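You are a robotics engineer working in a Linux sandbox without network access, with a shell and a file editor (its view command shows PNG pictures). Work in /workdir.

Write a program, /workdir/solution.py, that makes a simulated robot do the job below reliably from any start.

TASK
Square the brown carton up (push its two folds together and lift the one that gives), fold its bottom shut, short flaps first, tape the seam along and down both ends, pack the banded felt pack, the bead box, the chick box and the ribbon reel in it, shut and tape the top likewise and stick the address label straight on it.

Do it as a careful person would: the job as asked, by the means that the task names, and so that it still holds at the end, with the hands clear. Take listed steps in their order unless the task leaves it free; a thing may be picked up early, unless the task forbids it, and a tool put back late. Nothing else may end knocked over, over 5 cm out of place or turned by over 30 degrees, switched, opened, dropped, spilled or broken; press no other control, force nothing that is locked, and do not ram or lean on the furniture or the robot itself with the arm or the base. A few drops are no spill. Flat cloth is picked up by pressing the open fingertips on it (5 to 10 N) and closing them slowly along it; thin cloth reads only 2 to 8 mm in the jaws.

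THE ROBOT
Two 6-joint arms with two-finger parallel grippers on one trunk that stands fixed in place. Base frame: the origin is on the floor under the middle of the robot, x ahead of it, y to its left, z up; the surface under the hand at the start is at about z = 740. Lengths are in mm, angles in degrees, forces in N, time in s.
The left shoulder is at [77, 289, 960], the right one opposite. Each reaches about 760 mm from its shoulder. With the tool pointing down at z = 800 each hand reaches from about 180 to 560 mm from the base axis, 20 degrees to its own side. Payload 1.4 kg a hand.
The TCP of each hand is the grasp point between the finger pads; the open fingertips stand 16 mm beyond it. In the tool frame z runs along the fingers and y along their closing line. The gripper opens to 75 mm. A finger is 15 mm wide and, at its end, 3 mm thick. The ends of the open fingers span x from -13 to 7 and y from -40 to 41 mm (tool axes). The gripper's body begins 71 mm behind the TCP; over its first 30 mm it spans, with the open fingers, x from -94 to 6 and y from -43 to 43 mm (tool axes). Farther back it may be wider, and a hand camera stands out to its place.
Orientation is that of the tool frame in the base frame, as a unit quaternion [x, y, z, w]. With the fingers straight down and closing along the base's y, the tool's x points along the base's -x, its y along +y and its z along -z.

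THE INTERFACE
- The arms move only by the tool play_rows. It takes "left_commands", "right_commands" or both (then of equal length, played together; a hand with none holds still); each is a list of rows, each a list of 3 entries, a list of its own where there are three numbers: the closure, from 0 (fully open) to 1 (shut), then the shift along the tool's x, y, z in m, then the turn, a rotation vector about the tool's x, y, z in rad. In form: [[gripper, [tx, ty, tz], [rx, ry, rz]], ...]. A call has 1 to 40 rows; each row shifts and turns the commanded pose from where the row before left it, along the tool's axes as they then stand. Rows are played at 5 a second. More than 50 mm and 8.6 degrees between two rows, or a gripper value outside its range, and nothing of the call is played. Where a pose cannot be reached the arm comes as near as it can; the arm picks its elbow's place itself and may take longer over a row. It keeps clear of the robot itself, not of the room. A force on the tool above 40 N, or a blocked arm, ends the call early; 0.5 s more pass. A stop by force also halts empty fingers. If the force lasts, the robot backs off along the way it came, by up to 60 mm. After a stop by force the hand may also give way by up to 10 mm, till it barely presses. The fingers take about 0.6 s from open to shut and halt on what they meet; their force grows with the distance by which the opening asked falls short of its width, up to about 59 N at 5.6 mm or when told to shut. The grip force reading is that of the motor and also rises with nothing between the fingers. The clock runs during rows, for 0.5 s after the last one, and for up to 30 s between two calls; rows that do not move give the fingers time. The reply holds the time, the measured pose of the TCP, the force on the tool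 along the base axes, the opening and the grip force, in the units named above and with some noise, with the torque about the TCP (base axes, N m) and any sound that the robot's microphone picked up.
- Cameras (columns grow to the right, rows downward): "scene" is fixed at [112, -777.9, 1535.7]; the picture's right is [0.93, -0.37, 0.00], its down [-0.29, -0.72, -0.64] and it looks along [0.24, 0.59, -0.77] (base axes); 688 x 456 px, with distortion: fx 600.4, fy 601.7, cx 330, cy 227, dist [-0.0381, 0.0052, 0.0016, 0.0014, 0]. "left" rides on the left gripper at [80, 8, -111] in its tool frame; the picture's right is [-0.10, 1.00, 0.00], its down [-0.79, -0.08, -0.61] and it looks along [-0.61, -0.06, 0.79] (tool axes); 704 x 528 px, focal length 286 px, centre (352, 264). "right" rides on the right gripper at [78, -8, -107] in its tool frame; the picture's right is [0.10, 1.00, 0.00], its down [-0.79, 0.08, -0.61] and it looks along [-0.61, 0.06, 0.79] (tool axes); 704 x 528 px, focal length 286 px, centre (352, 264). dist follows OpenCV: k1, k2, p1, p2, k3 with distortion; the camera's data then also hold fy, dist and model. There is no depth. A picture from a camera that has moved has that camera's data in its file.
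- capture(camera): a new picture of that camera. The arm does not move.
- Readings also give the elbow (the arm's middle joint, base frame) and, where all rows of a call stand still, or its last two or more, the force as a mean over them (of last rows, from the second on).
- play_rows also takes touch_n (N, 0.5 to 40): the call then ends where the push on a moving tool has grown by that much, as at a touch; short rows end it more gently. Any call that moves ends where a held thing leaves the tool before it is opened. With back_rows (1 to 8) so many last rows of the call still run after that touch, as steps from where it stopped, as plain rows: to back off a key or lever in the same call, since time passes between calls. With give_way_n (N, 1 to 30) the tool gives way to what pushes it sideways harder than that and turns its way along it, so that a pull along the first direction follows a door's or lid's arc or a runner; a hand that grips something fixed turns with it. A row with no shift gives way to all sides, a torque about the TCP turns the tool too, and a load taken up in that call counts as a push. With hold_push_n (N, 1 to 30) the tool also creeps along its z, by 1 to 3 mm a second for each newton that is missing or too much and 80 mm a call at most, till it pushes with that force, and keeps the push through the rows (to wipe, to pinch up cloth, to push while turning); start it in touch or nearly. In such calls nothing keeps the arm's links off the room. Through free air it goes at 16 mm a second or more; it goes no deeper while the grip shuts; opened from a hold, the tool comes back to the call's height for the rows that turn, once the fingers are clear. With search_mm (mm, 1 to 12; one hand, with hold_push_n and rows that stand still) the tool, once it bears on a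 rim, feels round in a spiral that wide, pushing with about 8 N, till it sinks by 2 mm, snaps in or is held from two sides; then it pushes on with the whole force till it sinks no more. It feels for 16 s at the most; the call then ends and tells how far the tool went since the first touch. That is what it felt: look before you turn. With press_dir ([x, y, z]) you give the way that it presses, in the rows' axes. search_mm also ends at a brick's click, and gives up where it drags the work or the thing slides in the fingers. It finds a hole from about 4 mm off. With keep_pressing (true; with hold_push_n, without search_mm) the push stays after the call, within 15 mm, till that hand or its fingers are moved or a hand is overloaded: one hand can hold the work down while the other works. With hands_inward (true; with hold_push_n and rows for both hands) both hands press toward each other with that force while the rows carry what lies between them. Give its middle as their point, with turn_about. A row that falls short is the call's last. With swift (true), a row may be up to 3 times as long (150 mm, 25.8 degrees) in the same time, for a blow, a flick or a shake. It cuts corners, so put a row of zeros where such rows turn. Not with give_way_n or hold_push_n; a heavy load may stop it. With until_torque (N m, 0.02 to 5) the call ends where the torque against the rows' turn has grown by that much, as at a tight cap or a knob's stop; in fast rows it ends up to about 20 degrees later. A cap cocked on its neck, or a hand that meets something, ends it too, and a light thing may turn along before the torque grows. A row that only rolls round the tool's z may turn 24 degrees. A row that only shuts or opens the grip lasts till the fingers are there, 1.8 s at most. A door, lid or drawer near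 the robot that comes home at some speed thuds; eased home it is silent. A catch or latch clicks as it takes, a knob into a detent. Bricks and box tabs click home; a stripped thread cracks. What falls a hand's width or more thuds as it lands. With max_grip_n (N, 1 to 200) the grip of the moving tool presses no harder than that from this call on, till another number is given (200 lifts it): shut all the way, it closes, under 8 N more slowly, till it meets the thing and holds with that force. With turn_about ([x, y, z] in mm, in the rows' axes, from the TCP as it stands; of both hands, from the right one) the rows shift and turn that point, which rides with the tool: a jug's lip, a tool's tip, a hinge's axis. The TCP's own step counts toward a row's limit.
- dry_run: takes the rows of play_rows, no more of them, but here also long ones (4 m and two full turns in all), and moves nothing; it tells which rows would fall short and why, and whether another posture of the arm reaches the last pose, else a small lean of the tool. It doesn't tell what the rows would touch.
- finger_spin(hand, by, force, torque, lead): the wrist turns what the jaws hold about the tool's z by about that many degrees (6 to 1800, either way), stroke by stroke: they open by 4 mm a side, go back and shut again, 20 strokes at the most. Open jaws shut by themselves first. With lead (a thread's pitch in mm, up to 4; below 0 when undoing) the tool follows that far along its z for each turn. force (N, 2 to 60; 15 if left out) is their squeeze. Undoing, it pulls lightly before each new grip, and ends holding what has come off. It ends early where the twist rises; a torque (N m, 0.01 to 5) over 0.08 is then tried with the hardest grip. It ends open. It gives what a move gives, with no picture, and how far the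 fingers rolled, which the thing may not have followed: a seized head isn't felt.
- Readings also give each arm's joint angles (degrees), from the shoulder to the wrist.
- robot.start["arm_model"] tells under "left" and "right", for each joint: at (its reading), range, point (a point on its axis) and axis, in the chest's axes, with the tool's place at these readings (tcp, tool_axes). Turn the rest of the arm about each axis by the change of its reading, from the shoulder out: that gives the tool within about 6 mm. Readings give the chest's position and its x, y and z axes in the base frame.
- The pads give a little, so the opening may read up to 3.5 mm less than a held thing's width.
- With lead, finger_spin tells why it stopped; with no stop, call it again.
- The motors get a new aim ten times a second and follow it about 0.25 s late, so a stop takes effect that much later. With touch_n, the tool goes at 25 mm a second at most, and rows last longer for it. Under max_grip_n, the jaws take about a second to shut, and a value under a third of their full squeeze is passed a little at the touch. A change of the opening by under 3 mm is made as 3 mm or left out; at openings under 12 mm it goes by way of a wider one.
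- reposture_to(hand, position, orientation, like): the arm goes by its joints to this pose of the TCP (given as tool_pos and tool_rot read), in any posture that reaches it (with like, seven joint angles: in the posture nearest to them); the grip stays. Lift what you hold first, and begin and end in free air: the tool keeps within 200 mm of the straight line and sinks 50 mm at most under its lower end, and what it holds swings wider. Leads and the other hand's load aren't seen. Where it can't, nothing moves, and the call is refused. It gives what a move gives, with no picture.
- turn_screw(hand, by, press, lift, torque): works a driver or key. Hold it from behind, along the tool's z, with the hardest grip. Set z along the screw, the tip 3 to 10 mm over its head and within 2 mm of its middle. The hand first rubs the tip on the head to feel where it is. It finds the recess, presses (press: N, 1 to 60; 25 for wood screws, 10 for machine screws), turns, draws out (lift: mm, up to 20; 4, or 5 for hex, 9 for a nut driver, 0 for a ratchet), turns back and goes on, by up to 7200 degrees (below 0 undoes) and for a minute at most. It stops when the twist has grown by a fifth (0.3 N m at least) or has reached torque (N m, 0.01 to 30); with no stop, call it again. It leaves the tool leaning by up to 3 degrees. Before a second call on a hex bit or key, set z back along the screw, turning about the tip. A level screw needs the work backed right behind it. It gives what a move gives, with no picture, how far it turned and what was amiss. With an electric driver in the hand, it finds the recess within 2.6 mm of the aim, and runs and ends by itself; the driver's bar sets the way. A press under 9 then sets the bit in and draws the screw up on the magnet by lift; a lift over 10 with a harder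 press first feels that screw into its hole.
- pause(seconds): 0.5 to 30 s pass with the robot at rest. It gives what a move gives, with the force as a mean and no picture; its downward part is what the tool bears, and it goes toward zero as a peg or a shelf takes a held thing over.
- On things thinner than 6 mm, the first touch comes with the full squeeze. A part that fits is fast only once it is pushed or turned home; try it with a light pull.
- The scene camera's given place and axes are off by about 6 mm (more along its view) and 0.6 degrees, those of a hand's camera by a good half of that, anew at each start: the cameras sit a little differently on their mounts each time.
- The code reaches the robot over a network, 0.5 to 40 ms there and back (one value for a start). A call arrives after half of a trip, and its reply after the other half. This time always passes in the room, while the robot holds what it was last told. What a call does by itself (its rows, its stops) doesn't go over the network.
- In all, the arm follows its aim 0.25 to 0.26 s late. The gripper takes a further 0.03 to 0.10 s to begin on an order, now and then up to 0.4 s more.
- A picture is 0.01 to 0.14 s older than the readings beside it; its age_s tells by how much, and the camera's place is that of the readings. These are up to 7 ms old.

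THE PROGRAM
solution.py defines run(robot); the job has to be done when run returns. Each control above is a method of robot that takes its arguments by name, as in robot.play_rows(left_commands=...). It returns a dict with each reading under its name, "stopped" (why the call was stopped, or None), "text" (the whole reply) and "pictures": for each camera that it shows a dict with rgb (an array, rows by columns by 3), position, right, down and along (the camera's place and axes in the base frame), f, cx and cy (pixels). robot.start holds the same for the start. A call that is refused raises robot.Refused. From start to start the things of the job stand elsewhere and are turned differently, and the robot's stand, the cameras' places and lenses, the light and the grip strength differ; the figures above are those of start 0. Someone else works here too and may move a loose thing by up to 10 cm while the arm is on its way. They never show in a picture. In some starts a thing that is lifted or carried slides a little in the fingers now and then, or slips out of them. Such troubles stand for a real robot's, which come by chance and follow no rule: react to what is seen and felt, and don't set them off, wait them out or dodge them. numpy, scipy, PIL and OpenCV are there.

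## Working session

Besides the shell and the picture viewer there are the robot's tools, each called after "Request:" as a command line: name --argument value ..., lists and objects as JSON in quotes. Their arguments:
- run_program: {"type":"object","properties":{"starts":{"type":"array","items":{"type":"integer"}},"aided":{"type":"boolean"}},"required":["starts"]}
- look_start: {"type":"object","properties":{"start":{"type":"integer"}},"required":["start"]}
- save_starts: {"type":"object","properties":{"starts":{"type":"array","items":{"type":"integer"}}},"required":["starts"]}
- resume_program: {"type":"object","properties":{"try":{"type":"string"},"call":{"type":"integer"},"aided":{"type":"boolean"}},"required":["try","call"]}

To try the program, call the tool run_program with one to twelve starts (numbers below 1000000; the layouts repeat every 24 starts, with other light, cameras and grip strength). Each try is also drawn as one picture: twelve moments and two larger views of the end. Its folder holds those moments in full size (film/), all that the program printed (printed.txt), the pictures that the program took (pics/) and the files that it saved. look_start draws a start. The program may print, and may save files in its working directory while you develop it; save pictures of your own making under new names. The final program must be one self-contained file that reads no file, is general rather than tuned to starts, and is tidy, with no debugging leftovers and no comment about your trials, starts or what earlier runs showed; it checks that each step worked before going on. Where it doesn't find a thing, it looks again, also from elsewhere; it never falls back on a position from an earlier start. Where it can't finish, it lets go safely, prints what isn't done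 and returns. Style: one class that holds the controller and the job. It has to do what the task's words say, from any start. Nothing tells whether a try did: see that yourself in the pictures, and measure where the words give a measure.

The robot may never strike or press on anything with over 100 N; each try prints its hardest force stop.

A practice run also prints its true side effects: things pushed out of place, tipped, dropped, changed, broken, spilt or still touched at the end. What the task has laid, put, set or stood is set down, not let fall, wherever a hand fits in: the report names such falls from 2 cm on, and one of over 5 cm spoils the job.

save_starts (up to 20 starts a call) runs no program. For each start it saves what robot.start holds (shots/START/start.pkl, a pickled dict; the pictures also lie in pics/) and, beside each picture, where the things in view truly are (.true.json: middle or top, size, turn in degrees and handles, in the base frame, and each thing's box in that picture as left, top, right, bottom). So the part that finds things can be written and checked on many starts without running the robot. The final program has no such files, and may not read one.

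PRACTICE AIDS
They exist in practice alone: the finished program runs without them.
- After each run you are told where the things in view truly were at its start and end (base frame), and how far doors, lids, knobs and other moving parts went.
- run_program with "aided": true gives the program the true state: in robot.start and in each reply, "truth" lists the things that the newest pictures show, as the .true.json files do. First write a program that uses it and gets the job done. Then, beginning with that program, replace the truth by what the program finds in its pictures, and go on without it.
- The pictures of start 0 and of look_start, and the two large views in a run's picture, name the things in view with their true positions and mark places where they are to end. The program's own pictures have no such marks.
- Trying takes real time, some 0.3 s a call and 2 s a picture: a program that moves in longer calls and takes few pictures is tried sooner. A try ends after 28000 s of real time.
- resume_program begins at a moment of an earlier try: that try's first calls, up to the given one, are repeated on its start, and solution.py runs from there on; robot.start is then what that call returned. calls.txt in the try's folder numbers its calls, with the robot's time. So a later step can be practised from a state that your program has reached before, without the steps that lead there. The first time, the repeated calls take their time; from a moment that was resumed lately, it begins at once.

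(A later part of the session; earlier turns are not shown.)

```bash
cd /workdir; cat runs/088_start1/calls.txt | sed -n '190,204p' | cut -c1-200; ls runs/088_start1/state | sort -n | tail -8; ls runs/088_start1/pics | tail -8
```

```text
190 392.2 s capture
191 392.2 s capture
192 399.3 s play_rows
193 399.3 s capture
194 399.3 s capture
195 408.2 s play_rows
196 409.4 s play_rows
197 416.2 s play_rows
198 416.2 s capture
199 416.2 s capture
200 420.1 s play_rows
201 426.3 s play_rows
202 426.3 s capture
203 429.6 s play_rows
204 430.9 s play_rows
197.pk
198.pk
199.pk
200.pk
201.pk
202.pk
203.pk
204.pk
227_right.json
227_right.png
232_left.json
232_left.png
233_right.json
233_right.png
236_right.json
236_right.png
```

```bash
cd /workdir; cat > solution.py <<'E'
import sys; sys.path.insert(0,'/workdir')
from x3 import *
@guarded
def run(robot):
    g=Dev(robot,None,at=(88,191,1)); g.watch=2; loud(g); go(g,9,10)
E
./fk.sh 30
```

```text
   left cost 17.0 margin 8 z [-0.29 -0.93 -0.20] [-0.36 -0.86 -0.35] x [-0.87 0.17 0.46] [0.38 -0.48 0.79] steps [0 0 0 13 13 13 13 13 13 13 0 0 0]
   right cost 7.3 margin 14 z [0.42 0.88 -0.21] [0.42 0.88 -0.21] x [-0.90 0.44 0.01] [-0.89 0.37 -0.25] steps [15 0 0 0 0 0 0 0 0 0 0 0 0]
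k1 [-0 -1 1][0 0 -0] [-1 0 0][0 0 0] 193 397.4 BOX [389 -97 864] az141  bbf:90 btf:1 fbf:90 lbf:93 rbf:91 rw:88
k2 [-20 -17 2][0 0 -0] [12 1 4][0 0 0] 194 398.5 BOX [389 -97 864] az141  bbf:90 btf:1 fbf:90 lbf:93 rbf:91 rw:88
k3 [-20 -17 5][0 0 -0] [12 1 6][0 0 0] 195 399.6 BOX [389 -97 864] az141  bbf:90 btf:1 fbf:90 lbf:93 rbf:91 rw:88
k4 [-19 -18 7][0 0 -0] [8 3 6][0 0 0] 196 400.9 BOX [389 -97 864] az141  bbf:90 btf:1 fbf:90 lbf:93 rbf:91 rw:88
k5 [-19 -18 8][0 0 -0] [5 5 5][0 0 0] 197 402.2 BOX [389 -97 864] az141  bbf:90 btf:1 fbf:90 lbf:93 rbf:91 rw:88
k6 [-18 -19 8][0 0 -0] [2 7 5][0 0 0] 198 403.5 BOX [389 -97 864] az141  bbf:90 btf:1 fbf:90 lbf:93 rbf:91 rw:88
k7 [-16 -19 9][0 0 -0] [-1 9 5][0 0 0] 199 404.8 BOX [389 -97 864] az141  bbf:90 btf:1 fbf:90 lbf:93 rbf:91 rw:88
k8 [-15 -20 9][0 0 -0] [-4 11 5][0 0 0] 200 406.1 BOX [389 -97 864] az141  bbf:90 btf:1 fbf:90 lbf:93 rbf:91 rw:88
k9 [-13 -20 9][0 0 -0] [-6 13 6][0 0 0] 201 407.4 BOX [389 -97 864] az141  bbf:90 btf:1 fbf:90 lbf:93 rbf:91 rw:88
k10 [-11 -20 10][0 0 -0] [-9 15 6][0 0 0] 202 408.7 BOX [389 -97 864] az141  bbf:90 btf:1 fbf:90 lbf:93 rbf:91 rw:88
k11 [-12 -19 6][0 0 -0] [-9 15 4][0 0 0] 203 409.8 BOX [389 -97 864] az141  bbf:90 btf:1 fbf:90 lbf:93 rbf:91 rw:88
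k12 [0 -1 1][0 0 -0] [-1 0 0][0 0 0] 204 410.9 BOX [389 -97 864] az141  bbf:90 btf:1 fbf:90 lbf:93 rbf:91 rw:88
k13 [0 -1 1][0 0 -0] [-0 0 0][0 -0 0] 205 412.0 BOX [389 -97 864] az141  bbf:90 btf:1 fbf:90 lbf:93 rbf:91 rw:88
   left cost 2.6 margin 20 z [0.05 -0.44 -0.90] [0.05 -0.44 -0.90] x [-0.92 0.32 -0.21] [-0.92 0.32 -0.21] steps []
   right cost 1.4 margin 19 z [0.11 0.62 -0.78] [0.11 0.62 -0.78] x [-0.91 0.38 0.17] [-0.91 0.38 0.17] steps []
208 417.3 == step 9 lay_down cpu 5
```

Request:
resume_program --try "088_start1" --call 191 --aided true

```text
start 1: the program ran to its end; ended at 424 s after 19 calls; force stops 0; side effects: none; picture: runs/089_start1/film.png
truly, at the start (base frame, mm): brown carton middle [433.0, -105.0, 742.0], turned -90.0 degrees; banded felt pack middle [288.0, 242.0, 753.0], turned 80.0 degrees; brown carton inside top [391.0, -105.0, 818.0], turned -90.0 degrees; bead box middle [372.0, 131.0, 754.0], turned 160.0 degrees; chick box middle [629.0, 25.0, 757.0], turned 136.0 degrees; ribbon reel middle [415.0, 279.0, 752.0], turned 103.0 degrees; address label middle [588.0, 155.0, 815.0], turned -90.0 degrees; brown carton left bottom flap middle [351.0, -70.0, 748.0], turned to 0.0 degrees (shut 90.0, open 0.0); brown carton front bottom flap middle [347.0, -105.0, 742.0], turned to 0.0 degrees (shut 90.0, open 0.0); brown carton left wall middle [433.0, -70.0, 748.0], turned to 2.0 degrees (shut 90.0, open 0.0); brown carton back bottom flap middle [347.0, -255.0, 751.0], turned to 0.0 degrees (shut 90.0, open 0.0); brown carton back wall middle [433.0, -255.0, 751.0], turned to 178.0 degrees (shut 90.0, open 0.0); brown carton right bottom flap middle [351.0, -290.0, 744.0], turned to -0.0 degrees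 (shut 90.0, open 0.0); brown carton left top flap middle [515.0, -70.0, 748.0], turned to 0.0 degrees (shut 90.0, open 0.0); brown carton front top flap middle [519.0, -105.0, 742.0], turned to 0.0 degrees (shut 90.0, open 0.0); brown carton right wall middle [433.0, -290.0, 744.0], turned to 2.0 degrees (shut 90.0, open 0.0)
truly, at the end (base frame, mm): brown carton middle [428.0, -171.0, 864.0], turned -11.0 degrees; banded felt pack middle [288.0, 242.0, 753.0], turned 80.0 degrees; brown carton inside top [442.0, -96.0, 906.0], turned -11.0 degrees; bead box middle [372.0, 131.0, 754.0], turned 160.0 degrees; chick box middle [629.0, 25.0, 757.0], turned 136.0 degrees; ribbon reel middle [415.0, 279.0, 752.0], turned 103.0 degrees; address label middle [588.0, 155.0, 815.0], turned -90.0 degrees; brown carton front bottom flap middle [435.0, -134.0, 912.0], turned to 90.3 degrees (shut 90.0, open 0.0); brown carton left bottom flap middle [372.0, -84.0, 907.0], turned to 92.4 degrees (shut 90.0, open 0.0); brown carton back bottom flap middle [454.0, -59.0, 912.0], turned to 90.2 degrees (shut 90.0, open 0.0); brown carton back wall middle [461.0, -21.0, 864.0], turned to 92.0 degrees (shut 90.0, open 0.0); brown carton left wall middle [335.0, -75.0, 864.0], turned to 88.0 degrees (shut 90.0, open 0.0); brown carton right bottom flap middle [517.0, -109.0, 908.0], turned to 90.4 degrees (shut 90.0, open 0.0); brown carton front top flap middle [428.0, -171.0, 778.0], turned to 0.7 degrees (shut 90.0, open 0.0); brown carton left top flap middle [335.0, -75.0, 782.0], turned to -0.0 degrees (shut 90.0, open 0.0); brown carton back top flap middle [461.0, -22.0, 778.0], turned to 1.0 degrees (shut 90.0, open 0.0)
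truly, parts that move: brown carton left bottom flap turns from 90 (shut) to 0 (open) degrees: 0 at the start, 0 to 152.7 on the way, 92.4 at the end; brown carton front bottom flap turns from 90 (shut) to 0 (open) degrees: 0 at the start, 0 to 90.4 on the way, 90.3 at the end; brown carton left wall turns from 90 (shut) to 0 (open) degrees: 2 at the start, 2 to 135 on the way, 88 at the end; brown carton back bottom flap turns from 90 (shut) to 0 (open) degrees: 0 at the start, -19.1 to 90.4 on the way, 90.2 at the end; brown carton back wall turns from 90 (shut) to 0 (open) degrees: 178 at the start, 45 to 178 on the way, 92 at the end; brown carton right bottom flap turns from 90 (shut) to 0 (open) degrees: -0 at the start, -0 to 149.3 on the way, 90.4 at the end; brown carton left top flap turns from 90 (shut) to 0 (open) degrees: 0 at the start, 0 to 0 on the way, -0 at the end; brown carton front top flap turns from 90 (shut) to 0 (open) degrees: 0 at the start, -0.2 to 1.7 on the way, 0.7 at the end
```

```bash
cd /workdir; cat runs/089_start1/log.txt | cut -c1-200; ls runs/089_start1/film
```

```text
   left cost 17.0 margin 8 z [-0.29 -0.93 -0.20] [-0.36 -0.86 -0.35] x [-0.87 0.17 0.46] [0.38 -0.48 0.79] steps [0 0 0 13 13 13 13 13 13 13 0 0 0]
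   right cost 7.3 margin 14 z [0.42 0.88 -0.21] [0.42 0.88 -0.21] x [-0.90 0.44 0.01] [-0.89 0.37 -0.25] steps [15 0 0 0 0 0 0 0 0 0 0 0 0]
194 399.6    fit carton 2 x1 0.98 [407 -93 -0 2 90 90 88 87 -1 -0 2 -1] d [-0 -1 -0]
k1 [-3 -0 -6][2 -1 0] [-1 0 0][-1 -1 -2] 195 401.5 BOX [390 -97 864] az141  bbf:90 btf:1 fbf:90 ftf:1 lbf:93 rbf:91 rw:88
k2 [-4 -2 -6][-4 -6 0] [0 -1 -0][4 7 -1] 196 402.6 BOX [392 -97 864] az141  bbf:90 btf:1 fbf:90 ftf:1 lbf:93 rbf:91 rw:88
k3 [-4 -0 -7][-2 -8 1] [2 -1 -2][4 5 0] 197 403.9 BOX [393 -96 879] az142  bbf:90 btf:1 fbf:90 ftf:1 lbf:93 rbf:91 rw:88
k4 [-4 1 -8][-2 -8 1] [0 2 -3][1 2 0] 198 405.3 BOX [397 -94 900] az145 x[0.80 -0.56 -0.21]z[-0.18 0.12 -0.98] bbf:90 btf:1 fbf:90 ftf:1 lbf:93 rbf:91 rw:88
k5 [-3 -1 4][-4 -6 -1] [0 1 -6][1 3 1] 199 406.6 BOX [399 -91 919] az155 x[0.84 -0.40 -0.37]z[-0.30 0.22 -0.93] bbf:90 btf:1 fbf:90 ftf:1 lbf:93 rbf:91 rw:88
k6 [-4 -2 5][-2 -7 -1] [0 2 -6][1 3 1] 200 407.9 BOX [409 -94 928] az158 x[0.86 -0.35 -0.36]z[-0.30 0.21 -0.93] bbf:90 btf:1 fbf:90 ftf:1 lbf:93 rbf:91 rw:88
k7 [-2 -3 8][-3 -7 -1] [-2 2 -7][2 5 2] 201 409.2 BOX [417 -96 927] az161 x[0.88 -0.31 -0.36]z[-0.31 0.21 -0.93] bbf:90 btf:1 fbf:90 ftf:1 lbf:93 rbf:91 rw:88
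k8 [-3 -3 12][-1 -8 -2] [-4 4 -10][-0 3 1] 202 410.6 BOX [426 -95 918] az164 x[0.89 -0.25 -0.38]z[-0.32 0.25 -0.91] bbf:90 btf:1 fbf:90 ftf:1 lbf:93 rbf:90 rw:88
k9 [-1 -4 13][-0 -8 -2] [-5 5 -5][0 5 1] 203 411.9 BOX [437 -96 904] az166 x[0.90 -0.22 -0.37]z[-0.31 0.26 -0.92] bbf:90 btf:1 fbf:90 ftf:1 lbf:93 rbf:90 rw:88
k10 [1 -2 11][0 -9 -2] [-10 7 -0][2 6 -0] 204 413.2 BOX [444 -96 883] az166 x[0.97 -0.23 -0.12]z[-0.09 0.12 -0.99] bbf:90 btf:1 fbf:90 ftf:1 lbf:92 rbf:90 rw:88
k11 [3 -2 12][-1 -8 -2] [-7 7 7][1 5 -2] 205 414.3 BOX [448 -97 871] az166 x[0.97 -0.25 -0.00]z[0.02 0.10 -0.99] bbf:90 btf:1 fbf:90 lbf:92 rbf:90 rw:88
k12 [-2 -1 1][1 -0 -1] [-3 5 1][-2 -3 -2] 206 415.4 BOX [445 -96 864] az169  bbf:90 btf:1 fbf:90 ftf:1 lbf:92 rbf:90 rw:88
k13 [-3 -2 1][2 0 -1] [-2 3 -5][-2 -3 -1] 207 416.5 BOX [445 -96 864] az169  bbf:90 btf:1 fbf:90 ftf:1 lbf:92 rbf:90 rw:88
   left cost 2.6 margin 20 z [0.05 -0.44 -0.90] [0.05 -0.44 -0.90] x [-0.92 0.32 -0.21] [-0.92 0.32 -0.21] steps []
   right cost 1.4 margin 19 z [0.11 0.62 -0.78] [0.11 0.62 -0.78] x [-0.91 0.38 0.17] [-0.91 0.38 0.17] steps []
210 423.5    fit carton 2 x1 0.68 [470 -93 -2 -0 90 90 90 90 -3 1 3 6] d [33 -1 -2]
210 423.5    fit carton 2 x8 0.68 [470 -93 -2 -0 90 90 90 90 -3 2 3 6] d [33 -1 -2]
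210 423.5 BOX [445 -96 864] az169  bbf:90 btf:1 fbf:90 ftf:1 lbf:92 rbf:90
210 423.5    skew 2
210 423.5 == step 9 lay_down cpu 7
00_0s.png
01_19s.png
02_36s.png
03_74s.png
04_96s.png
05_137s.png
06_167s.png
07_199s.png
08_252s.png
09_314s.png
10_369s.png
11_424s.png
```

```bash
cd /workdir; cat > /tmp/b1.py <<'E'
import sys; sys.path.insert(0,'/workdir')
from x3 import *
import dev,re
src=open('/workdir/src/50_turn.py').read()
g=Dev(None,None,at=(88,191,1))
for spot in('0, -15, 15','0, -40, 3','0, -55, 3'):
  ns=dict(vars(dev)); exec('class P:\n'+src.replace('vec(0, -15, 15)','vec(%s)'%spot),ns)
  for w in((407,-93),(420,-135),(410,-150),(430,-80)):
    g.expect((A(*w,864),turn(Z,-40)),SHUT,OPEN); start=(g.box[0],g.box[1]@turn(Z,-90)); out=[]
    for ahead,az in((30,80),(60,70),(60,80),(0,85),(90,70),(90,80),(60,60),(90,60)):
        for d in SIDE:
            try: W=ns['P'].plan_lay(g,start,lying(start[0][:2]+A(ahead,0),az,CROSSWISE),d); out.append('%d/%d%s:%.0f'%(ahead,az,d[0],sum(x['cost'] for x in W.values())))
            except Trouble: pass
    print(spot,w,*out)
E
python3 /tmp/b1.py
```

```text
0, -15, 15 (407, -93) 30/80l:26 30/80r:29 60/70r:36 60/80l:51 60/80r:35 0/85r:39 90/70r:37 90/80r:34 60/60r:53 90/60r:67
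0, -15, 15 (420, -135) 30/80r:36 60/70r:31 60/80l:49 60/80r:35 0/85r:46 90/70r:33 90/80l:53 90/80r:35 60/60r:44 90/60r:46
0, -15, 15 (410, -150) 30/80l:37 30/80r:46 60/70r:35 60/80l:43 60/80r:43 0/85l:37 0/85r:65 90/70r:35 90/80l:52 90/80r:42 60/60r:44 90/60r:43
0, -15, 15 (430, -80) 30/80r:32 60/70r:35 60/80r:35 0/85r:32 90/70r:49 90/80r:41 60/60r:58 90/60r:68
0, -40, 3 (407, -93) 30/80l:36 30/80r:38 60/70r:39 60/80l:39 60/80r:37 0/85r:47 90/70r:42 90/80l:47 90/80r:42 90/60r:57
0, -40, 3 (420, -135) 30/80r:40 60/70r:33 60/80l:46 60/80r:39 0/85r:51 90/70r:34 90/80l:55 90/80r:38 60/60r:43 90/60r:43
0, -40, 3 (410, -150) 30/80l:50 30/80r:66 60/70l:102 60/70r:44 60/80l:51 60/80r:56 0/85l:49 90/70r:43 90/80l:56 90/80r:51 60/60r:49 90/60r:46
0, -40, 3 (430, -80) 30/80r:30 60/70r:37 60/80r:34 0/85r:35 90/70r:37 90/80r:35 60/60r:52 90/60r:58
0, -55, 3 (407, -93) 30/80l:37 60/80l:44 90/80l:54
0, -55, 3 (420, -135) 30/80r:47 60/70r:39 60/80l:48 60/80r:45 0/85r:68 90/70r:41 90/80l:60 90/80r:45 60/60r:44 90/60r:47
0, -55, 3 (410, -150) 30/80l:57 60/70r:60 60/80l:58 0/85l:56 90/70r:57 90/80l:59 90/80r:88 60/60r:71 90/60r:61
0, -55, 3 (430, -80) 30/80r:29 60/70r:33 60/80r:35 0/85r:31 90/70r:35 90/80r:35 60/60r:43 90/60r:54
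```

```bash
cd /workdir; python3 - <<'E'
from ed import *
sub(50,"vec(0, -15, 15), OTHER[driver]","vec(0, -45, 0), OTHER[driver]","((30, 80), (60, 70), (60, 80), (0, 85))","((30, 80), (60, 70), (60, 80), (90, 70))")
E
cat > solution.py <<'E'
import sys; sys.path.insert(0,'/workdir')
from x3 import *
@guarded
def run(robot):
    g=Dev(robot,None,at=(88,122,5)); g.watch=2; loud(g)
    old=g.follow
    def follow(W,k,**kw):
        old(W,k,**kw); c,B=upright(*g.true_box()); c2,B2=g.box
        print('      ',*[f0(B2.T@(g.pose(h,None,TIP)[0]-c2))+' w%.1f f%.1f'%(g.reading[h+'_grip_width'],g.reading[h+'_grip_force']) for h in SIDE])
        if robot and k[0] in(2,4): g.snap('left','l%d'%g.calls); g.snap('scene','s%d'%g.calls)
    g.follow=follow
    go(g,6,7)
E
./fk.sh 4
cat > /tmp/c1.py <<'E'
import sys; sys.path.insert(0,'/workdir')
from x3 import *
g=Dev(None,None,at=(88,64,3))
for h in SIDE:
    q=g.angles(h); print(h,f0(q),f0(g.pose(h)[0]),f2(g.pose(h)[1][:,2]),f2(g.pose(h)[1][:,0]))
    c,r=g.balls(h,q)
    for n in('beam','mast'):
        gp=block_gaps(c,[g.blocks[n]])-r; i=gp.argmin(); print('  ',n,i,len(r),f0(c[i]),r[i],'%.0f'%gp[i])
    print('  own %.0f'%g.clearance(h,q,[g.blocks['mast']]),[f0(p) for p in forward(h,q)[2]])
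print(g.arms_gap('left',g.angles('left'),g.angles('right')))
W=g.plan_drag(g.squaring_place()); rep(g,W); print(f0(W['right']['q'][0]),f0(g.pose('right',W['right']['q'][0])[0]))
E
python3 /tmp/c1.py
```

```text
       [-96 -35 96] w54.0 f0.1 [95 -34 97] w54.0 f0.1
   left cost 3.7 margin 31 z [0.11 -0.62 -0.78] [0.11 -0.62 -0.78] x [-0.93 0.22 -0.31] [-0.93 0.22 -0.31] steps []
   right cost 1.6 margin 19 z [0.25 0.36 -0.90] [0.25 0.36 -0.90] x [-0.86 -0.34 -0.38] [-0.86 -0.34 -0.38] steps []
137 261.3 == step 6 crease_short cpu 2
left [45 67 42 46 97 91] [479 -147 814] [0.38 -0.20 -0.91] [-0.64 -0.76 -0.10]
   beam 61 62 [160 204 1012] 40.0 97
   mast 61 62 [160 204 1012] 40.0 168
  own 168 ['[74 286 960]', '[245 114 1064]', '[423 -64 1041]', '[444 -86 974]']
right [-28 17 134 49 97 35] [201 -356 821] [-0.39 0.09 -0.91] [-0.48 0.83 0.29]
   beam 3 62 [191 -352 810] 2.0 24
   mast 61 62 [130 -326 1092] 40.0 260
  own 33 ['[78 -309 960]', '[148 -346 1212]', '[299 -425 1026]', '[277 -413 957]']
157.7204184061938
   left cost 10.2 margin 12 z [0.39 -0.20 -0.90] [-0.00 0.00 -1.00] x [-0.64 -0.76 -0.11] [-0.69 -0.73 -0.00] steps [0 0 13 13 13 0 0]
   right cost 4.4 margin 36 z [-0.43 0.10 -0.90] [-0.00 0.00 -1.00] x [-0.44 0.85 0.31] [-0.29 0.96 0.00] steps [0 0 18 13 0 0 0]
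[-28 19 136 48 98 36] [189 -353 815]
```

Request:
resume_program --try "088_start5" --call 122 --aided true

```text
start 5: the program ran to its end; ended at 291 s after 25 calls; force stops 0; side effects: none; picture: runs/090_start5/film.png
truly, at the start (base frame, mm): brown carton middle [468.0, -168.0, 742.0], turned -33.0 degrees; banded felt pack middle [499.0, 71.0, 753.0], turned 109.0 degrees; brown carton inside top [445.0, -203.0, 818.0], turned -33.0 degrees; bead box middle [498.0, 181.0, 754.0], turned -4.0 degrees; chick box middle [647.0, -27.0, 757.0], turned 117.0 degrees; ribbon reel middle [402.0, 99.0, 752.0], turned 102.0 degrees; address label middle [651.0, 220.0, 815.0], turned -90.0 degrees; brown carton left bottom flap middle [394.0, -218.0, 748.0], turned to 0.0 degrees (shut 90.0, open 0.0); brown carton left wall middle [438.0, -149.0, 748.0], turned to 2.0 degrees (shut 90.0, open 0.0); brown carton front bottom flap middle [421.0, -241.0, 742.0], turned to 0.0 degrees (shut 90.0, open 0.0); brown carton left top flap middle [483.0, -79.0, 748.0], turned to 0.0 degrees (shut 90.0, open 0.0); brown carton front top flap middle [514.0, -95.0, 742.0], turned to 0.0 degrees (shut 90.0, open 0.0); brown carton back bottom flap middle [548.0, -321.0, 751.0], turned to 0.0 degrees (shut 90.0, open 0.0); brown carton back wall middle [594.0, -249.0, 751.0], turned to 178.0 degrees (shut 90.0, open 0.0); brown carton right bottom flap middle [579.0, -337.0, 744.0], turned to -0.0 degrees (shut 90.0, open 0.0); brown carton back top flap middle [641.0, -176.0, 751.0], turned to 0.0 degrees (shut 90.0, open 0.0)
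truly, at the end (base frame, mm): brown carton middle [352.0, -160.0, 864.0], turned -43.0 degrees; banded felt pack middle [499.0, 71.0, 753.0], turned 109.0 degrees; chick box middle [647.0, -27.0, 757.0], turned 117.0 degrees; ribbon reel middle [402.0, 99.0, 752.0], turned 102.0 degrees; brown carton back bottom flap middle [458.0, -47.0, 950.0], turned to -2.8 degrees (shut 90.0, open 0.0); brown carton front bottom flap middle [352.0, -160.0, 950.0], turned to 0.9 degrees (shut 90.0, open 0.0); brown carton left bottom flap middle [345.0, -48.0, 932.0], turned to 52.0 degrees (shut 90.0, open 0.0); brown carton right bottom flap middle [458.0, -155.0, 909.0], turned to 89.0 degrees (shut 90.0, open 0.0); brown carton back wall middle [457.0, -48.0, 864.0], turned to 89.7 degrees (shut 90.0, open 0.0); brown carton left wall middle [323.0, -27.0, 864.0], turned to 90.3 degrees (shut 90.0, open 0.0); brown carton right wall middle [486.0, -181.0, 864.0], turned to 90.3 degrees (shut 90.0, open 0.0); brown carton back top flap middle [456.0, -48.0, 778.0], turned to 0.5 degrees (shut 90.0, open 0.0); brown carton left top flap middle [323.0, -27.0, 782.0], turned to 0.3 degrees (shut 90.0, open 0.0); brown carton front top flap middle [353.0, -160.0, 778.0], turned to 1.4 degrees (shut 90.0, open 0.0); brown carton right top flap middle [486.0, -181.0, 782.0], turned to -0.0 degrees (shut 90.0, open 0.0); label feeder middle [677.0, 220.0, 777.0], turned -90.0 degrees
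truly, parts that move: brown carton left bottom flap turns from 90 (shut) to 0 (open) degrees: 0 at the start, -0.3 to 92.1 on the way, 52 at the end; brown carton left wall turns from 90 (shut) to 0 (open) degrees: 2 at the start, 2 to 135 on the way, 90.3 at the end; brown carton front bottom flap turns from 90 (shut) to 0 (open) degrees: 0 at the start, -0.1 to 1.3 on the way, 0.9 at the end; brown carton left top flap turns from 90 (shut) to 0 (open) degrees: 0 at the start, 0 to 0.5 on the way, 0.3 at the end; brown carton front top flap turns from 90 (shut) to 0 (open) degrees: 0 at the start, -0.1 to 5.9 on the way, 1.4 at the end; brown carton back bottom flap turns from 90 (shut) to 0 (open) degrees: 0 at the start, -15.8 to 0.4 on the way, -2.8 at the end; brown carton back wall turns from 90 (shut) to 0 (open) degrees: 178 at the start, 45 to 178 on the way, 89.7 at the end; brown carton right bottom flap turns from 90 (shut) to 0 (open) degrees: -0 at the start, -0 to 146.8 on the way, 89 at the end
```

```bash
cd /workdir; cat runs/090_start5/log.txt | cut -c1-200; ls runs/090_start5/*.png
```

```text
   left cost 10.1 margin 11 z [0.10 -0.09 -0.99] [-0.00 0.00 -1.00] x [-0.67 -0.75 -0.00] [-0.67 -0.75 -0.00] steps [0 8 0 0 0]
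   right cost 9.5 margin 11 z [0.09 0.10 -0.99] [-0.00 -0.00 -1.00] x [-0.66 -0.74 -0.14] [-0.67 -0.75 0.00] steps [0 8 0 0 0]
125 248.6    fit carton 2 x1 0.97 [409 -97 1 2 51 51 -2 1 0 0 2 -0] d [-1 1 1]
k1 [4 -4 4][-0 -0 -2] [-2 -2 1][0 0 -1] 126 250.6 BOX [408 -100 864] az139  bbf:-3 fbf:1 lbf:58 rbf:57 rw:88
       [-90 -36 74] w54.0 f0.0 [95 -18 71] w54.0 f0.1
k2 [7 -7 0][-1 1 -3] [5 11 -1][0 -2 -3] 127 252.1 BOX [407 -101 864] az139  bbf:-3 fbf:1 ftf:1 lbf:87 rbf:86 rw:88
       [-86 -36 45] w54.0 f0.2 [92 -23 44] w54.0 f0.3
k3 [6 -7 13][-2 0 -9] [-0 3 -2][0 -2 -4] 130 253.3 BOX [403 -104 864] az136  bbf:-3 fbf:1 ftf:3 lbf:87 rbf:105 rw:90
       [-87 -36 44] w54.0 f0.0 [93 -33 29] w54.0 f0.2
k4 [2 -9 24][-1 -1 -15] [-2 -3 -3][0 -1 -3] 131 254.4 BOX [400 -107 864] az136  bbf:-3 btf:-2 fbf:1 ftf:5 lbf:86 rbf:122 rw:91
       [-88 -40 43] w53.8 f0.0 [96 -39 16] w54.0 f0.4
k5 [-5 -6 37][-1 -2 -20] [-4 -4 8][1 -1 -7] 134 255.9 BOX [399 -108 864] az136  bbf:-3 fbf:1 ftf:6 lbf:88 rbf:142 rw:92
       [-100 -42 41] w26.0 f1.1 [100 -41 13] w24.9 f0.6
k5 [-5 -6 37][-1 -2 -20] [-4 -3 4][1 -0 -7] 135 256.6 BOX [399 -108 864] az136  bbf:-3 fbf:1 ftf:6 lbf:88 rbf:146 rw:92
       [-100 -42 41] w26.0 f0.4 [100 -40 8] w24.9 f0.5
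k4 [-7 -4 21][-1 -0 -15] [-2 1 -13][1 -0 -2] 137 280.1 BOX [394 -102 869] az136 x[0.72 -0.69 0.06]z[0.06 -0.03 -1.00] bbf:-3 fbf:1 ftf:5 lbf:92 rbf:144 rw:91
       [-98 -43 40] w53.8 f0.0 [94 -35 5] w54.0 f0.3
k2 [2 -6 -2][-0 1 -2] [-2 3 -10][0 -0 1] 140 281.6 BOX [402 -104 864] az136  bbf:-3 fbf:1 ftf:2 lbf:91 rbf:98 rw:90
k1 [-1 -1 -4][0 1 1] [-1 -0 -5][0 0 1] 141 283.1 BOX [404 -104 864] az136  bbf:-3 fbf:1 ftf:1 lbf:63 rbf:89 rw:90
k0 [0 -2 -2][0 1 1] [1 0 -5][0 0 2] 142 284.2 BOX [404 -104 864] az137  bbf:-3 fbf:1 ftf:1 lbf:52 rbf:89 rw:90
       [-94 -36 94] w54.0 f0.0 [97 -34 92] w54.0 f0.0
   left cost 3.7 margin 31 z [0.11 -0.62 -0.78] [0.11 -0.62 -0.78] x [-0.93 0.22 -0.31] [-0.93 0.22 -0.31] steps []
   right cost 1.6 margin 19 z [0.25 0.36 -0.90] [0.25 0.36 -0.90] x [-0.86 -0.34 -0.38] [-0.86 -0.34 -0.38] steps []
147 290.6    fit carton 2 x1 0.97 [407 -103 -2 -1 90 90 -3 1 -0 -1 3 -0] d [-4 -4 -2]
147 290.6 BOX [404 -104 864] az137  bbf:-3 fbf:1 ftf:1 lbf:52 rbf:89 rw:90
147 290.6    skew -0
147 290.6 == step 6 crease_short cpu 5
runs/090_start5/film.png
runs/090_start5/l127.png
runs/090_start5/l131.png
runs/090_start5/l137.png
runs/090_start5/l142.png
runs/090_start5/s128.png
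runs/090_start5/s132.png
runs/090_start5/s138.png
runs/090_start5/s143.png
```

```bash
cd /workdir; python3 - <<'E'
from ed import *
sub(30,'''        """The least gap to the blocks and to the own upper arm; if the fingertips touch, a smaller gap counts as much near them."""
''','''        """The least gap to the blocks and to the robot; if the fingertips touch, a smaller gap counts as much near them.

        The robot keeps its hands off its beam as if they were open.
        """
''','''        return np.minimum(gaps.min(-1), ball_gaps((centres[..., :-8, :], radii[:-8]), (upper_arm, np.full(5, 55))))''',
'''        tips = self.pose(hand, q[..., None, :], OPEN_TIPS)[0]
        return np.min([gaps.min(-1), block_gaps(tips, [self.blocks["beam"]]).min(-1) - 5,
                       ball_gaps((centres[..., :-8, :], radii[:-8]), (upper_arm, np.full(5, 55)))], 0)''')
cut(60,"        wide, narrow = 54, 26","        def knots(hand):\n            blocks = self.surroundings(\"carton\") + open_carton(self.box, {\"far\": 0",'''        wide, narrow = 66, 26
        steps = ((-52, 0), (-25, 0.5), (0, 3), (14, 4.5), (26, 4.5), (40, 4.5))

''')
sub(60,"pinch_knot(self.box, hand, *step, blocks)","pinch_knot(self.box, hand, (narrow - CARD) / 2, *step, blocks)")
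E
cat > solution.py <<'E'
import sys; sys.path.insert(0,'/workdir')
from x3 import *
@guarded
def run(robot):
    g=Dev(robot,None,at=(88,122,5)); loud(g); go(g,6,9); g.watch=2; go(g,9,10); g.watch=0; go(g,10)
E
./fk.sh 12
```

```text
385 641.6 == step 17 crease_short cpu 2
   left cost 8.2 margin 25 z [0.05 -0.44 -0.90] [0.05 -0.44 -0.90] x [-0.61 -0.73 0.32] [-0.61 -0.73 0.32] steps [0 0 0 0 0 0 0 0 0 0 0 0 0]
   right cost 19.4 margin 38 z [0.05 0.44 -0.90] [0.05 0.44 -0.90] x [-0.38 0.84 0.38] [-0.61 0.73 0.32] steps [0 0 0 15 15 0 15 0 0 0 0 15 15]
   left cost 3.2 margin 47 z [0.11 -0.62 -0.78] [0.11 -0.62 -0.78] x [-0.98 -0.19 0.01] [-0.98 -0.19 0.01] steps []
   right cost 1.3 margin 15 z [0.05 0.44 -0.90] [0.05 0.44 -0.90] x [-0.99 -0.10 -0.10] [-0.99 -0.10 -0.10] steps []
401 662.7 == step 18 fold_long cpu 3
   left cost 5.4 margin 47 z [0.49 -0.41 -0.77] [0.49 -0.41 -0.77] x [-0.59 0.49 -0.64] [-0.59 0.49 -0.64] steps [0 0 0 0]
   left cost 1.2 margin 22 z [0.05 -0.43 -0.90] [0.05 -0.43 -0.90] x [-0.61 -0.73 0.32] [-0.61 -0.73 0.32] steps [0 0]
   left cost 3.2 margin 47 z [0.11 -0.62 -0.78] [0.11 -0.62 -0.78] x [-0.98 -0.19 0.01] [-0.98 -0.19 0.01] steps []
   right cost 1.3 margin 15 z [0.05 0.44 -0.90] [0.05 0.44 -0.90] x [-0.99 -0.10 -0.10] [-0.99 -0.10 -0.10] steps []
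458 767.8 == step 19 seal cpu 4
467 783.1 == step 20 return_gun cpu 0
```

Request:
resume_program --try "088_start5" --call 122 --aided true

```text
start 5: the program ran to its end; ended at 449 s after 95 calls; force stops 0; side effects: none; picture: runs/091_start5/film.png
truly, at the start (base frame, mm): brown carton middle [468.0, -168.0, 742.0], turned -33.0 degrees; banded felt pack middle [499.0, 71.0, 753.0], turned 109.0 degrees; brown carton inside top [445.0, -203.0, 818.0], turned -33.0 degrees; bead box middle [498.0, 181.0, 754.0], turned -4.0 degrees; chick box middle [647.0, -27.0, 757.0], turned 117.0 degrees; ribbon reel middle [402.0, 99.0, 752.0], turned 102.0 degrees; address label middle [651.0, 220.0, 815.0], turned -90.0 degrees; brown carton left bottom flap middle [394.0, -218.0, 748.0], turned to 0.0 degrees (shut 90.0, open 0.0); brown carton left wall middle [438.0, -149.0, 748.0], turned to 2.0 degrees (shut 90.0, open 0.0); brown carton front bottom flap middle [421.0, -241.0, 742.0], turned to 0.0 degrees (shut 90.0, open 0.0); brown carton left top flap middle [483.0, -79.0, 748.0], turned to 0.0 degrees (shut 90.0, open 0.0); brown carton front top flap middle [514.0, -95.0, 742.0], turned to 0.0 degrees (shut 90.0, open 0.0); brown carton back bottom flap middle [548.0, -321.0, 751.0], turned to 0.0 degrees (shut 90.0, open 0.0); brown carton back wall middle [594.0, -249.0, 751.0], turned to 178.0 degrees (shut 90.0, open 0.0); brown carton right bottom flap middle [579.0, -337.0, 744.0], turned to -0.0 degrees (shut 90.0, open 0.0); brown carton back top flap middle [641.0, -176.0, 751.0], turned to 0.0 degrees (shut 90.0, open 0.0)
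truly, at the end (base frame, mm): brown carton middle [357.0, -170.0, 864.0], turned -42.0 degrees; banded felt pack middle [499.0, 71.0, 753.0], turned 109.0 degrees; brown carton inside top [408.0, -113.0, 906.0], turned -42.0 degrees; bead box middle [498.0, 181.0, 754.0], turned -4.0 degrees; chick box middle [647.0, -27.0, 757.0], turned 117.0 degrees; ribbon reel middle [402.0, 99.0, 752.0], turned 102.0 degrees; address label middle [651.0, 220.0, 815.0], turned -90.0 degrees; brown carton left bottom flap middle [353.0, -63.0, 907.0], turned to 91.4 degrees (shut 90.0, open 0.0); brown carton back bottom flap middle [433.0, -83.0, 912.0], turned to 90.4 degrees (shut 90.0, open 0.0); brown carton front bottom flap middle [382.0, -142.0, 912.0], turned to 90.4 degrees (shut 90.0, open 0.0); brown carton right bottom flap middle [462.0, -162.0, 908.0], turned to 90.9 degrees (shut 90.0, open 0.0); brown carton left wall middle [325.0, -37.0, 864.0], turned to 90.4 degrees (shut 90.0, open 0.0); brown carton back wall middle [459.0, -55.0, 864.0], turned to 89.6 degrees (shut 90.0, open 0.0); brown carton right wall middle [491.0, -187.0, 864.0], turned to 90.4 degrees (shut 90.0, open 0.0); brown carton left top flap middle [325.0, -38.0, 782.0], turned to 0.2 degrees (shut 90.0, open 0.0); brown carton back top flap middle [458.0, -55.0, 778.0], turned to 0.6 degrees (shut 90.0, open 0.0)
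truly, parts that move: brown carton left bottom flap turns from 90 (shut) to 0 (open) degrees: 0 at the start, 0 to 150.6 on the way, 91.4 at the end; brown carton left wall turns from 90 (shut) to 0 (open) degrees: 2 at the start, 2 to 93.3 on the way, 90.4 at the end; brown carton front bottom flap turns from 90 (shut) to 0 (open) degrees: 0 at the start, 0 to 90.4 on the way, 90.4 at the end; brown carton left top flap turns from 90 (shut) to 0 (open) degrees: 0 at the start, 0 to 0.3 on the way, 0.2 at the end; brown carton front top flap turns from 90 (shut) to 0 (open) degrees: 0 at the start, -1.6 to 1.7 on the way, 0.8 at the end; brown carton back bottom flap turns from 90 (shut) to 0 (open) degrees: 0 at the start, -2.8 to 90.4 on the way, 90.4 at the end; brown carton back wall turns from 90 (shut) to 0 (open) degrees: 178 at the start, 86.7 to 178 on the way, 89.6 at the end; brown carton right bottom flap turns from 90 (shut) to 0 (open) degrees: -0 at the start, -0 to 150.5 on the way, 90.9 at the end
```

```bash
cd /workdir; grep -v 'cost .* margin' runs/091_start5/log.txt | cut -c1-200
```

```text
125 248.7    fit carton 2 x1 0.97 [409 -98 0 2 51 51 -2 1 0 -0 2 -1] d [-1 1 0]
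  !! 130 stopped in row 2 (left hand): the held thing left the tool; the commanded pose is now the measured one {}
138 288.7    fit carton 2 x1 0.97 [406 -103 -2 -2 90 90 -4 1 0 -1 2 -0] d [-4 -4 -2]
138 288.7 BOX [404 -104 864] az136  bbf:-3 fbf:1 ftf:1 lbf:92 rbf:89 rw:92
138 288.7    skew -2
138 288.7 == step 6 crease_short cpu 3
141 294.3    fit carton 2 x1 0.98 [406 -102 0 -2 90 90 -3 2 0 -1 2 -0] d [-0 1 0]
156 329.1    fit carton 2 x1 0.96 [404 -100 2 -1 90 90 47 47 -1 -1 3 -0] d [-3 3 2]
156 329.1 BOX [402 -104 864] az137  bbf:45 btf:1 fbf:47 lbf:92 rbf:89 rw:90
156 329.1    skew -0
156 329.1 == step 7 fold_long cpu 2
159 337.4    fit gun 1 x1 0.99 [649 -486 36] d [-1 0 -1]
166 347.2    fit carton 1 x1 0.93 [403 -100 0 -1 90 90 44 47 -1 -1 3 -0] d [-1 0 0]
  !! 206  {'heard': 'snap'}
217 449.1    fit carton 2 x1 0.95 [407 -110 1 -0 90 90 94 79 -0 -1 4 -0] d [4 -10 1]
217 449.1 BOX [408 -112 864] az138  bbf:90 fbf:90 lbf:91 rbf:91 rw:90
217 449.1    skew -0
217 449.1 == step 8 seal cpu 3
FAIL Trouble('the hands find no way to the carton') [('lay_down', 1389), ('approach', 885), ('begin', 878)]
```

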